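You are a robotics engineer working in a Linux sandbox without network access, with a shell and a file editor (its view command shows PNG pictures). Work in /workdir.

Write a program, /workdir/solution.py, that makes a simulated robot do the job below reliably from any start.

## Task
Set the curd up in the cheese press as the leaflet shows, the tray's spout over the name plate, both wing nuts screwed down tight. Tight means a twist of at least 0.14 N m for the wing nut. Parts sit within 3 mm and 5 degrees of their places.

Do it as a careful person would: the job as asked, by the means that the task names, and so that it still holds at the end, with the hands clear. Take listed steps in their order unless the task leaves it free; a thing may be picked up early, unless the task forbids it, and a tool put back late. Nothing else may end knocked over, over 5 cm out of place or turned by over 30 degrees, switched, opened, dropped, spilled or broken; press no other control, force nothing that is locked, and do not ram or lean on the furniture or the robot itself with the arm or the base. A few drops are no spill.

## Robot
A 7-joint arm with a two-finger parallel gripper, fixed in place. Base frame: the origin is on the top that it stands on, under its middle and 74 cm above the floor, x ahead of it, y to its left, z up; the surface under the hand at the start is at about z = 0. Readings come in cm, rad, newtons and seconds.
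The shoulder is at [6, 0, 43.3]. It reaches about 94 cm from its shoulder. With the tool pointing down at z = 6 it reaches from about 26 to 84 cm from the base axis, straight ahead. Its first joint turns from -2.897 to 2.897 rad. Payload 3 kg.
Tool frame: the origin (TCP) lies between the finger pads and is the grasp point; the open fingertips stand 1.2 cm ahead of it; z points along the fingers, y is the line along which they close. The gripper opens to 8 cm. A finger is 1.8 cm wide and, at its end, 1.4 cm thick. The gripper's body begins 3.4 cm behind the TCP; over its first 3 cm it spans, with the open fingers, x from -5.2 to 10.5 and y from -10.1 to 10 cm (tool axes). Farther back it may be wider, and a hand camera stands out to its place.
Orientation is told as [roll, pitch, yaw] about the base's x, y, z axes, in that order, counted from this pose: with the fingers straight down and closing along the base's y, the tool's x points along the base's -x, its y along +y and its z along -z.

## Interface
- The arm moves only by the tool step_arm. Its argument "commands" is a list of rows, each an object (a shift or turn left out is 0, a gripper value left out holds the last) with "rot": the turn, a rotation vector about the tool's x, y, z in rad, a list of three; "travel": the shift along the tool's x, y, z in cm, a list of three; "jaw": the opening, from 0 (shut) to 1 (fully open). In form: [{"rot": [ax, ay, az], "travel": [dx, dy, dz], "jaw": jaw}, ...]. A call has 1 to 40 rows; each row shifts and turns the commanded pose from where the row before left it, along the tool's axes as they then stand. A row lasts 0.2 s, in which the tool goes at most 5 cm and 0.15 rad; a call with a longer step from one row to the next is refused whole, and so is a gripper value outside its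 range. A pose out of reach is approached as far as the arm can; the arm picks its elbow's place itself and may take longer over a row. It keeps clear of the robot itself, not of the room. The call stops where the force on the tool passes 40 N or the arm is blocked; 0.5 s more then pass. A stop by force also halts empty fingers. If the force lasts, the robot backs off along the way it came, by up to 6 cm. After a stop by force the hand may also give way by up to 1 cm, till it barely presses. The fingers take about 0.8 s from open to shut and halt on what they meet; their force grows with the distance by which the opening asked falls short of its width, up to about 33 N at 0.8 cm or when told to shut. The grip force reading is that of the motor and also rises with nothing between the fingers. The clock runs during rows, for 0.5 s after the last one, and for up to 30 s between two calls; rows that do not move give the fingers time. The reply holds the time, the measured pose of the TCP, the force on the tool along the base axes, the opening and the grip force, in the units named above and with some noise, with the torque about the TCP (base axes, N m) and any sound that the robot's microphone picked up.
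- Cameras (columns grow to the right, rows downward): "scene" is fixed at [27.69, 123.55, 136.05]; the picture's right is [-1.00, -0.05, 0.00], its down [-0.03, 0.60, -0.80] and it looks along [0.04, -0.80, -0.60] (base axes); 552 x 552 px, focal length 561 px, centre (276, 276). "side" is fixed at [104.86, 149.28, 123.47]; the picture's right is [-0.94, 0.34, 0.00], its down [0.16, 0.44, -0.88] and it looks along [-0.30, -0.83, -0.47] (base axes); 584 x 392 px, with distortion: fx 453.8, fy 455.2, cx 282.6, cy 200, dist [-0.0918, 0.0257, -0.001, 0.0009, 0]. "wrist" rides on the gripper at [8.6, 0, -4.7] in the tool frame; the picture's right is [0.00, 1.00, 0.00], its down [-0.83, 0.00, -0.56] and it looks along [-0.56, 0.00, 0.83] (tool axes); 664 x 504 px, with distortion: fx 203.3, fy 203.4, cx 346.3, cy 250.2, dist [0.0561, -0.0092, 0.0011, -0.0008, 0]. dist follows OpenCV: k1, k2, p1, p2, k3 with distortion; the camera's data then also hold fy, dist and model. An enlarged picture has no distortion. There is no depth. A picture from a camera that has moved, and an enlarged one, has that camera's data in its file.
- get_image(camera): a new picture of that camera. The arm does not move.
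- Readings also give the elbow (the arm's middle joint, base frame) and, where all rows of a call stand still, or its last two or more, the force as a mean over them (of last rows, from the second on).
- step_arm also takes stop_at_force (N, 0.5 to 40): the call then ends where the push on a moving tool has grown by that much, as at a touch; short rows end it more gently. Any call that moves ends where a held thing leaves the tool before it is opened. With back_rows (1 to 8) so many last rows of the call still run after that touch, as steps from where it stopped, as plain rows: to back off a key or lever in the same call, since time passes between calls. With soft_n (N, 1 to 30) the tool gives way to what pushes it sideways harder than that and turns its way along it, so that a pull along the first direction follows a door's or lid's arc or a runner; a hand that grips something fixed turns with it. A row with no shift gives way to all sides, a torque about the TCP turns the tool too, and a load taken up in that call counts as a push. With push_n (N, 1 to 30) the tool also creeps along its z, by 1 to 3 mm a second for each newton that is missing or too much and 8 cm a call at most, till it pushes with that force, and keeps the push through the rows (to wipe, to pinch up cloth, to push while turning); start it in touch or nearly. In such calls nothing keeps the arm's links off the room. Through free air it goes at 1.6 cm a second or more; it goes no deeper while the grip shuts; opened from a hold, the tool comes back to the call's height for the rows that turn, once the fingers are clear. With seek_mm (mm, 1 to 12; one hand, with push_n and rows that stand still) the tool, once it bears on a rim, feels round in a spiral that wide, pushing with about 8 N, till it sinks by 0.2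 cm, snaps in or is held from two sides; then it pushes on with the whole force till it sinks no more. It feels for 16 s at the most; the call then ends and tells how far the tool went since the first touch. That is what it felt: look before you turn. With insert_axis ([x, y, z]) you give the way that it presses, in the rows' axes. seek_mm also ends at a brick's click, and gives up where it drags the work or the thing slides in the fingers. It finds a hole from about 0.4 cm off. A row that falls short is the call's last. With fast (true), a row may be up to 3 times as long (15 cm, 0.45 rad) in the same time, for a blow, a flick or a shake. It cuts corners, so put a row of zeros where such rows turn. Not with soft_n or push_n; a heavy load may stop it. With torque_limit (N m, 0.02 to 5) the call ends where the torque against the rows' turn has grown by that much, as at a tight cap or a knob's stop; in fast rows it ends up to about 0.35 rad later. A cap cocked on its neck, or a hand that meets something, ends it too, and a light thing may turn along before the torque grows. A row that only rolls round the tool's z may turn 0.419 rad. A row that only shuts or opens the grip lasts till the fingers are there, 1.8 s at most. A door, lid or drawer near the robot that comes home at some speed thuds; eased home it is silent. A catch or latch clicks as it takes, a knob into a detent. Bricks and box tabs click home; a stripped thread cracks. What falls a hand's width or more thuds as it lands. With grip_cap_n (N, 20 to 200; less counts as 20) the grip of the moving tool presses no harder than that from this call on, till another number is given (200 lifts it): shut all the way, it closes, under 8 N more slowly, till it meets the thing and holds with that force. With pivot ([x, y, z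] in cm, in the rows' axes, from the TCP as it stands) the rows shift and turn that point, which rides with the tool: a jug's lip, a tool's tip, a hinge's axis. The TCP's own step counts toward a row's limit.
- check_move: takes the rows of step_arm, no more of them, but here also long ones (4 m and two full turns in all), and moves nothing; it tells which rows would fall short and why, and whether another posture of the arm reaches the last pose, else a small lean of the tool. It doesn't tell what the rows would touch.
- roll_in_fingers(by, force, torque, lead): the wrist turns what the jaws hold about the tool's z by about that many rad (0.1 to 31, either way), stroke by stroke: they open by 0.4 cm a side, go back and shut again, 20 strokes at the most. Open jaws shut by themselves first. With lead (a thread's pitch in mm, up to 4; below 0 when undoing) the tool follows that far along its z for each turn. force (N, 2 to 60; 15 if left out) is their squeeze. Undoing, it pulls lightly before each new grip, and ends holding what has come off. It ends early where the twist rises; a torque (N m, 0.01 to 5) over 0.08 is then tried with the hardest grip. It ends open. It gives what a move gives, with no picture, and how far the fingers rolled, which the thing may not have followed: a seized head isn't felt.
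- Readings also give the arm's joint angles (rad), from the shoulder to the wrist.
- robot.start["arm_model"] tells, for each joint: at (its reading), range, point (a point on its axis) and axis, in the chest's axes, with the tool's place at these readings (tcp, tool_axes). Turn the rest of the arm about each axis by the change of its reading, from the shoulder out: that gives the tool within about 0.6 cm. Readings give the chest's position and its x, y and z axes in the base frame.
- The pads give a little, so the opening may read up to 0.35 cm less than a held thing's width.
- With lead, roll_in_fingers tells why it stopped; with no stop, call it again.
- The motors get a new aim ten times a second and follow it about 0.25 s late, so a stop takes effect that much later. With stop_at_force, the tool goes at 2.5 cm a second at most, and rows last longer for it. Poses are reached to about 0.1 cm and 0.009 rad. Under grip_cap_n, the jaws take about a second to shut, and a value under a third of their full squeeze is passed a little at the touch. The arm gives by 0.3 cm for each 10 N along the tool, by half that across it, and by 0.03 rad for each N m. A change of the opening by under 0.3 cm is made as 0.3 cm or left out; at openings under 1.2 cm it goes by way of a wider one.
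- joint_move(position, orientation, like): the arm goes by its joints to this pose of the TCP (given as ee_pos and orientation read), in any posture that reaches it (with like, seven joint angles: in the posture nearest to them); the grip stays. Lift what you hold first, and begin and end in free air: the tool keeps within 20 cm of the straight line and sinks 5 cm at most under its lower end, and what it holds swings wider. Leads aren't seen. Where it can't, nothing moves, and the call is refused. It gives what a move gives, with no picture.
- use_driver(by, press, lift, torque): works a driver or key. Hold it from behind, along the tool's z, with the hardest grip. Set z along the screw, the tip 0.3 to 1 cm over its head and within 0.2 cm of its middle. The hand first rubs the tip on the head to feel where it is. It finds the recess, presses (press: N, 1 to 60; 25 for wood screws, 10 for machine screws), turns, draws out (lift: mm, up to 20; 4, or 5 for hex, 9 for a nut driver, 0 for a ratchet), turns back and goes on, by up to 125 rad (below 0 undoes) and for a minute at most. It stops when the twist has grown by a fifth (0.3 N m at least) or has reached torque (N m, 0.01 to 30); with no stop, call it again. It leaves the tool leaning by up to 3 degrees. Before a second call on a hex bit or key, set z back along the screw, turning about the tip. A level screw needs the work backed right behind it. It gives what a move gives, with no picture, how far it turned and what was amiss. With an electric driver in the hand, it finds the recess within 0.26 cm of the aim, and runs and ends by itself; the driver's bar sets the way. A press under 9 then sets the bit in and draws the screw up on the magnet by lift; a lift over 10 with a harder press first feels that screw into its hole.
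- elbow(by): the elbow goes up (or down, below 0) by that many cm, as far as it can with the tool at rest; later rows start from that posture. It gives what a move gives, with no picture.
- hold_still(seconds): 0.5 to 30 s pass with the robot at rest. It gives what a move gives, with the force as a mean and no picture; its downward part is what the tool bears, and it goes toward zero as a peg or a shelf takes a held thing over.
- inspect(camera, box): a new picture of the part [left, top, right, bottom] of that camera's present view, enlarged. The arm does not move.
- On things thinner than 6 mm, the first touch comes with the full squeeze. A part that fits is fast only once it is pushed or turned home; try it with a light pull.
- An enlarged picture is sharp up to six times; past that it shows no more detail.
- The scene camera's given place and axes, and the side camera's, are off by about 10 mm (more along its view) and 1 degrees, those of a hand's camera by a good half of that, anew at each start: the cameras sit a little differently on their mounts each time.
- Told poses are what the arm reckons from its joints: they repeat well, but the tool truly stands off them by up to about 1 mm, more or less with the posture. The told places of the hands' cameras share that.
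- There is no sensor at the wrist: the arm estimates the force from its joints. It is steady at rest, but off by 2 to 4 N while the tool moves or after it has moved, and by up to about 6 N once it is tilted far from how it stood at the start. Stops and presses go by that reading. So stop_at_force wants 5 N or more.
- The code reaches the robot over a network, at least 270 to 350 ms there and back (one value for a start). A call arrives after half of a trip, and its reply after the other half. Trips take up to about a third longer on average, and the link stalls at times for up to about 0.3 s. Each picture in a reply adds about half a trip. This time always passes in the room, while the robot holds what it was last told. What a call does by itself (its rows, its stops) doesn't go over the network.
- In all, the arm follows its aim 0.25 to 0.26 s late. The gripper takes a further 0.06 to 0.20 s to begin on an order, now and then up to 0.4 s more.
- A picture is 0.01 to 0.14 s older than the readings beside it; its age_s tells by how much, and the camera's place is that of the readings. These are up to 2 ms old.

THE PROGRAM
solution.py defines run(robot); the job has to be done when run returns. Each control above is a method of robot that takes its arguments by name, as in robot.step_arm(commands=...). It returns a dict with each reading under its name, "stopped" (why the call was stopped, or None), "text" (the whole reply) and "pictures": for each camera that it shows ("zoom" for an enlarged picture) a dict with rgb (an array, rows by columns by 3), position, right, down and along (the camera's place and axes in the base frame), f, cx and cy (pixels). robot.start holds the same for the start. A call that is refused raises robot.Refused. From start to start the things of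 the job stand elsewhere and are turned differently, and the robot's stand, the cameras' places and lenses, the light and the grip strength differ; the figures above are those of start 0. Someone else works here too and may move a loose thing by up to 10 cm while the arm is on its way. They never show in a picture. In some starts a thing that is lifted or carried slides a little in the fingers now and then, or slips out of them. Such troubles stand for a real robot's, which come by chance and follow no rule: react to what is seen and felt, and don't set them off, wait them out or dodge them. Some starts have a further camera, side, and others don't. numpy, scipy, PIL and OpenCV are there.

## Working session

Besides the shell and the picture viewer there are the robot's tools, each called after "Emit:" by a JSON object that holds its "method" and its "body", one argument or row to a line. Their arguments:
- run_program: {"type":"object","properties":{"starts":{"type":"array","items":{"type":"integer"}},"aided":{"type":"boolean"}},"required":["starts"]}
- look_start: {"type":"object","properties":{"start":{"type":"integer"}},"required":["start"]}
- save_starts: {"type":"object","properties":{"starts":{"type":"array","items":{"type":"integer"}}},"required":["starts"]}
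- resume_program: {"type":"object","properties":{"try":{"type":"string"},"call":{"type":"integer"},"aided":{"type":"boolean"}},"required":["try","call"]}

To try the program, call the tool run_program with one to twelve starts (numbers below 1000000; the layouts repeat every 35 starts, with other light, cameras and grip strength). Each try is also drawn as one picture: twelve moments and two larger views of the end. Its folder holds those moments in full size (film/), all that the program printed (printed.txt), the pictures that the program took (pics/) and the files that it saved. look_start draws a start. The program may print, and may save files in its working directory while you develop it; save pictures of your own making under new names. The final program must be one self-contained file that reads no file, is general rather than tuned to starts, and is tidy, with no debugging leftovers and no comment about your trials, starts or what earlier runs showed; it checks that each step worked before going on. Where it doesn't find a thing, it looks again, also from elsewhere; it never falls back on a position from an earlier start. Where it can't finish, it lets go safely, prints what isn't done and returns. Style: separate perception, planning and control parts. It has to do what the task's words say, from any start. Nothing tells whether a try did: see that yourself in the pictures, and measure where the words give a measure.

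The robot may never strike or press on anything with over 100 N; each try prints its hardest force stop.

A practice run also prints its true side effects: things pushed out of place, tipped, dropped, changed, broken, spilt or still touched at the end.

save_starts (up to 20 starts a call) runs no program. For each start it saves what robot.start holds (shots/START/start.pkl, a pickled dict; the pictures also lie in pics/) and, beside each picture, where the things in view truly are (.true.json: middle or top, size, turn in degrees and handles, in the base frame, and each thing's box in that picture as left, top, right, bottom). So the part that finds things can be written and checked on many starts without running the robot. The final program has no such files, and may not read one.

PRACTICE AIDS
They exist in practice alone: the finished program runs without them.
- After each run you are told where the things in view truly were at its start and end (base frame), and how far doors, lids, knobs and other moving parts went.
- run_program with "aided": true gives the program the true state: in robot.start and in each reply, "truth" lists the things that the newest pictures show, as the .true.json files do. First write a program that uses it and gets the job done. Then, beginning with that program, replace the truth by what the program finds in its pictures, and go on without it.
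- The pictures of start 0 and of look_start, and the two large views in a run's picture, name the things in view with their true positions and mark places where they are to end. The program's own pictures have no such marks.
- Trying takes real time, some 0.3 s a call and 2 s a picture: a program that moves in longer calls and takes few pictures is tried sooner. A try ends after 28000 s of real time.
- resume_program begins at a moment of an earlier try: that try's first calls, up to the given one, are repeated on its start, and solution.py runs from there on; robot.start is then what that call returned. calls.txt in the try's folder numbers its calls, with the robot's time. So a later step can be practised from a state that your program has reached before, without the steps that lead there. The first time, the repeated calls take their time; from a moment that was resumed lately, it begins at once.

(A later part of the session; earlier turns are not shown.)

```bash
cd /workdir; sed -n '1,149p' runs/012_start0/log.txt | grep -v "hand 0\|exam " | tail -72 | cut -c1-170
```

```text
[159|323]   seat shift [0.07 0.06 0.  ]
[161|325]   seat shift [-0.02  0.01  0.  ]
[167|332]      STOP row 1: the held thing left the tool [49.6, 1.78, 10.01] [0.0, -0.9, -0.7]
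[167|332]   lower False [ 0.03 -0.    0.93] drop 0.0 F [ 0.  -0.9 -0.7]
[169|333] curd: the part is not seen in the fingers
[182|362] SURVEY ['cur[ 0. -0.]', 'mou[-14. -13.]', 'fol[-32. -19.]', 'blo[ 4. 17.]', 'cro[  1. -17.]', 'spr[21. 13.]', 'spr[15.  6.]', 'was[17.  1.]', 'was[24.  1.]', 'w
[186|381] press [49.69  1.77 -0.07] -134.94 0.58
[190|393]   plan seat=True 0.3+0.1 tilt 0>0 lean 0 grip [0.  0.  3.9] w 5.8 cpu 0
[198|411]    curd ask 5.7 5.71 0.1
[200|414]      STOP row 2: the held thing left the tool [49.62, 1.77, 7.92] [-1.4, -0.3, 0.4]
[200|414]    curd ask 5.55 5.54 1.0
[202|417]      STOP row 2: the held thing left the tool [49.63, 1.76, 7.92] [-1.8, -0.5, 0.8]
[202|417]    curd FINAL ask 5.4 5.33 2.3
[204|420] curd: the fingers did not close on the curd as they should
[217|447] SURVEY ['cur[ 0. -0.]', 'mou[-14. -13.]', 'fol[-32. -19.]', 'blo[ 3. 17.]', 'cro[  1. -17.]', 'spr[21. 12.]', 'spr[15.  6.]', 'was[24.  1.]', 'was[17.  1.]', 'w
[221|465] press [49.7   1.77 -0.09] -134.9 0.59
[225|473]   plan seat=True 0.3+0.1 tilt 0>0 lean 0 grip [0.  0.  3.9] w 5.8 cpu 0
[233|487]    curd ask 5.7 5.74 0.6
[235|490]      STOP row 2: the held thing left the tool [49.66, 1.74, 8.04] [-2.1, 0.6, 1.3]
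[235|490]    curd ask 5.55 5.57 1.9
[237|493]    curd FINAL ask 5.4 5.42 1.6
[241|500]   seat shift [ 0.07 -0.07  0.  ]
[247|509]   lower True [ 0.   -0.01  0.03] drop 0.0 F [ 0.2 -0.1  3. ]
[253|518]   seat check curd: 0.32 off [-0.15 -0.07  0.23] tilt 1.8
[253|518] STEP mould 0 cpu 78
[257|527]   plan seat=True 0.1+0.2 tilt 0>0 lean 0 grip [0.  0.  5.3] w 7.4 cpu 0
[269|553]   seat shift [-0.05  0.    0.  ]
[277|566]      STOP row 5: F [49.77, 1.76, 9.46] [-0.4, -0.5, 0.7]
[277|566]   lower True [0.07 0.03 0.18] drop 0.0 F [-0.4 -0.5  0.7]
[283|576]   seat check mould: 0.74 off [-0.03 -0.03  0.02] tilt 0.3
[283|576] STEP follower 0 cpu 83
[287|587]   plan seat=True 0.1+1.1 tilt 9>10 lean 0 grip [-0.07  0.    2.49] w 1.6 cpu 2
[299|613]   seat shift [-0.  0.  0.]
[303|621]   lower True [-0.02  0.08 -0.03] drop 0.0 F [-0.8  0.3  1.5]
[309|631]   seat check follower: 0.81 off [-0.06  0.03  0.07] tilt 0.6
[309|631] STEP block 0 cpu 87
[313|639]   plan seat=True 1.9+0.2 tilt 0>0 lean 0 grip [0.  0.  2.5] w 3.8 cpu 1
[325|662]   seat shift [-0.11  0.03  0.  ]
[329|670]   lower True [-0.    0.06 -0.06] drop 0.0 F [-0.7 -0.9  2.1]
[335|679]   seat check block: 0.79 off [-0.19  0.07 -0.01] tilt 0.5
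[335|679] STEP crossbar 0 cpu 91
[339|688]   plan seat=True 0.7+0.2 tilt 0>0 lean 0 grip [0.  0.  1.7] w 2.4 cpu 0
[351|708]   seat shift [-0.03  0.04  0.  ]
[360|724]   lower True [-0.03 -0.1  -0.06] drop 0.0 F [-0.3 -0.3 -0.9]
[366|734]   seat check crossbar: 0.61 off [-0.02  0.03 -0.04] tilt 0.5
[366|734] STEP spring -1 cpu 97
[370|743]   plan seat=True 0.1+0.2 tilt 0>0 lean 0 grip [0.  0.  2.2] w 1.6 cpu 0
[382|767]   seat shift [-0.    0.06  0.  ]
[388|776]      STOP row 8: F [55.77, 7.82, 20.12] [1.5, 1.1, 1.5]
[390|779]      STOP row 8: F [55.77, 7.79, 17.61] [-0.8, 0.2, -0.3]
[391|781]      STOP row 2: F [55.77, 7.79, 17.61] [-0.1, 0.7, 0.1]
[391|781]   lower False [-0.02  0.05  1.36] drop 0.0 F [-0.1  0.7  0.1]
[393|783]   seat shift [-0.04  0.02  0.  ]
[400|794]      STOP row 7: F [55.77, 7.7, 17.6] [-0.2, 1.0, 2.1]
[401|795]      STOP row 2: F [55.77, 7.7, 17.6] [-0.6, 0.9, 0.9]
[401|795]   lower False [0.04 0.03 1.35] drop 0.0 F [-0.6  0.9  0.9]
[403|797]   seat shift [0.01 0.04 0.  ]
[405|799]   seat shift [-0.01  0.07  0.  ]
[411|808]      STOP row 7: F [55.62, 7.7, 20.43] [-0.2, -0.4, 0.4]
[412|809]      STOP row 3: F [55.62, 7.7, 20.43] [-0.2, -0.6, 0.4]
[412|809]   lower False [-0.05  0.05  4.22] drop 0.0 F [-0.2 -0.6  0.4]
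[414|811]   seat shift [0.04 0.11 0.  ]
[418|819]   lower True [-0.08 -0.01 -0.08] drop 0.0 F [-2.9 -3.   1.2]
[424|830]   seat check spring: 0.79 off [-0.04  0.02  0.19] tilt 2.7
[424|830] STEP spring 1 cpu 101
[428|839]   plan seat=True 0.3+0.2 tilt 1>0 lean 0 grip [0.  0.  2.2] w 1.6 cpu 1
[440|859]   seat shift [-0.04  0.07  0.  ]
[448|872]   lower True [ 0.08 -0.04 -0.02] drop 0.0 F [-0.3  0.2  1.4]
[454|883]   seat check spring: 0.89 off [-0.14  0.08 -0.1 ] tilt 3.0
[454|883] STEP washer -1 cpu 105
[458|893]   plan seat=True 0.7+0.5 tilt 0>0 lean 0 grip [0.  0.  0.7] w 2.4 cpu 0
[470|916]   seat shift [-0.02  0.09  0.  ]
```

```bash
cd /workdir; cat x_curd.py | head -30; for d in runs/013_*; do echo $d; grep -i "curd\|STOP" $d/log.txt | cut -c1-200 | tail -32; done | head -70
```

```text
@_wrap(Arm, 'set_jaws')
def _(old, s, w):
    if abs(w - 5.3) < 0.01:
        w = (5.4, 5.15, 0)[int(abs(s.robot.start['ee_pos'][0]) * 100) % 3]
        for t in (5.7, 5.55, 5.4, 5.15):
            if t > w: old(s, t); print('   curd ask', t, s.width, _D['gf']); old(s, 6.4)
        old(s, w); print('   curd FINAL ask', w, s.width, _D['gf'])
    else: old(s, w)
runs/013_start2grep: runs/013_start2/log.txt: No such file or directory
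```

```bash
cd /workdir; ls -d runs/*; grep -l -i "ask\|stag" runs/*/log.txt runs/*/printed.txt | head; tail -c 2500 runs/013_start2/printed.txt
```

```text
runs/003_start4
runs/004_start4
runs/005_start4
runs/006_start0
runs/007_start0
runs/008_start0
runs/008_start14
runs/008_start17
runs/008_start3
runs/009_start1
runs/009_start12
runs/009_start13
runs/009_start15
runs/009_start16
runs/009_start17
runs/009_start2
runs/009_start20
runs/009_start29
runs/009_start32
runs/009_start7
runs/009_start9
runs/010_start0
runs/010_start6
runs/011_start0
runs/011_start2
runs/011_start3
runs/011_start5
runs/011_start7
runs/011_start9
runs/012_start0
runs/012_start2
runs/012_start5
runs/012_start7
runs/013_start2
runs/014_start0
runs/015_start0
runs/016_start0
runs/017_start0
runs/012_start0/log.txt
runs/012_start2/log.txt
runs/012_start5/log.txt
runs/012_start7/log.txt
runs/015_start0/log.txt
runs/016_start0/log.txt
runs/006_start0/printed.txt
runs/007_start0/printed.txt
runs/010_start0/printed.txt
runs/010_start6/printed.txt
(5.35,) 5.4/2.2>5.4/2.2 5.4/1.5>5.4/1.9 5.33/3.0>5.29/2.3 5.33/3.1>5.29/2.1 5.29/3.4>5.29/2.5
(5.3,) 5.37/2.4>5.37/1.5 5.33/1.4>5.33/1.9 5.33/1.9>5.37/2.3 5.29/9.6>5.33/1.8 5.33/1.4>5.33/1.5
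(5.25,) 5.29/1.8>5.29/1.9 4.88/18.6>5.29/1.5 5.25/3.7>5.18/2.6 5.25/1.8>5.25/1.3 5.33/1.9>5.29/2.4
(5.2,) 5.29/3.6>5.25/2.1 5.18/7.6>5.22/1.9 5.25/1.7>5.25/2.1 5.14/25.8>5.25/1.3 5.25/2.5>5.22/1.8
(5.1,) 5.18/2.0>5.18/2.4 5.14/3.0>5.14/2.6 5.14/3.2>5.14/2.3 5.18/2.1>5.14/2.1 5.14/0.1>5.14/1.8
(5.0,) 4.55/14.7>5.03/1.9 5.03/2.0>5.03/1.9 5.03/1.9>5.03/2.1 5.07/2.0>5.07/2.2 5.03/2.2>5.03/2.1
(5.9, 5.25) 5.29/1.1>5.29/1.1 5.14/3.5>5.07/1.7 5.14/2.4>5.14/2.2 5.25/1.4>5.25/1.0 5.29/1.3>5.29/1.1
(5.9, 5.55, 5.2) 5.22/2.4>5.22/1.0 5.25/1.1>5.25/1.3 5.22/1.1>5.22/1.0 5.25/0.8>5.22/1.5 5.14/3.8>5.07/2.2
(5.8, 5.45, 5.1) 5.14/1.7>5.11/1.7 5.11/1.7>5.11/1.4 5.11/1.6>5.11/1.7 5.11/2.2>5.11/2.5 5.11/2.2>5.11/1.9
```

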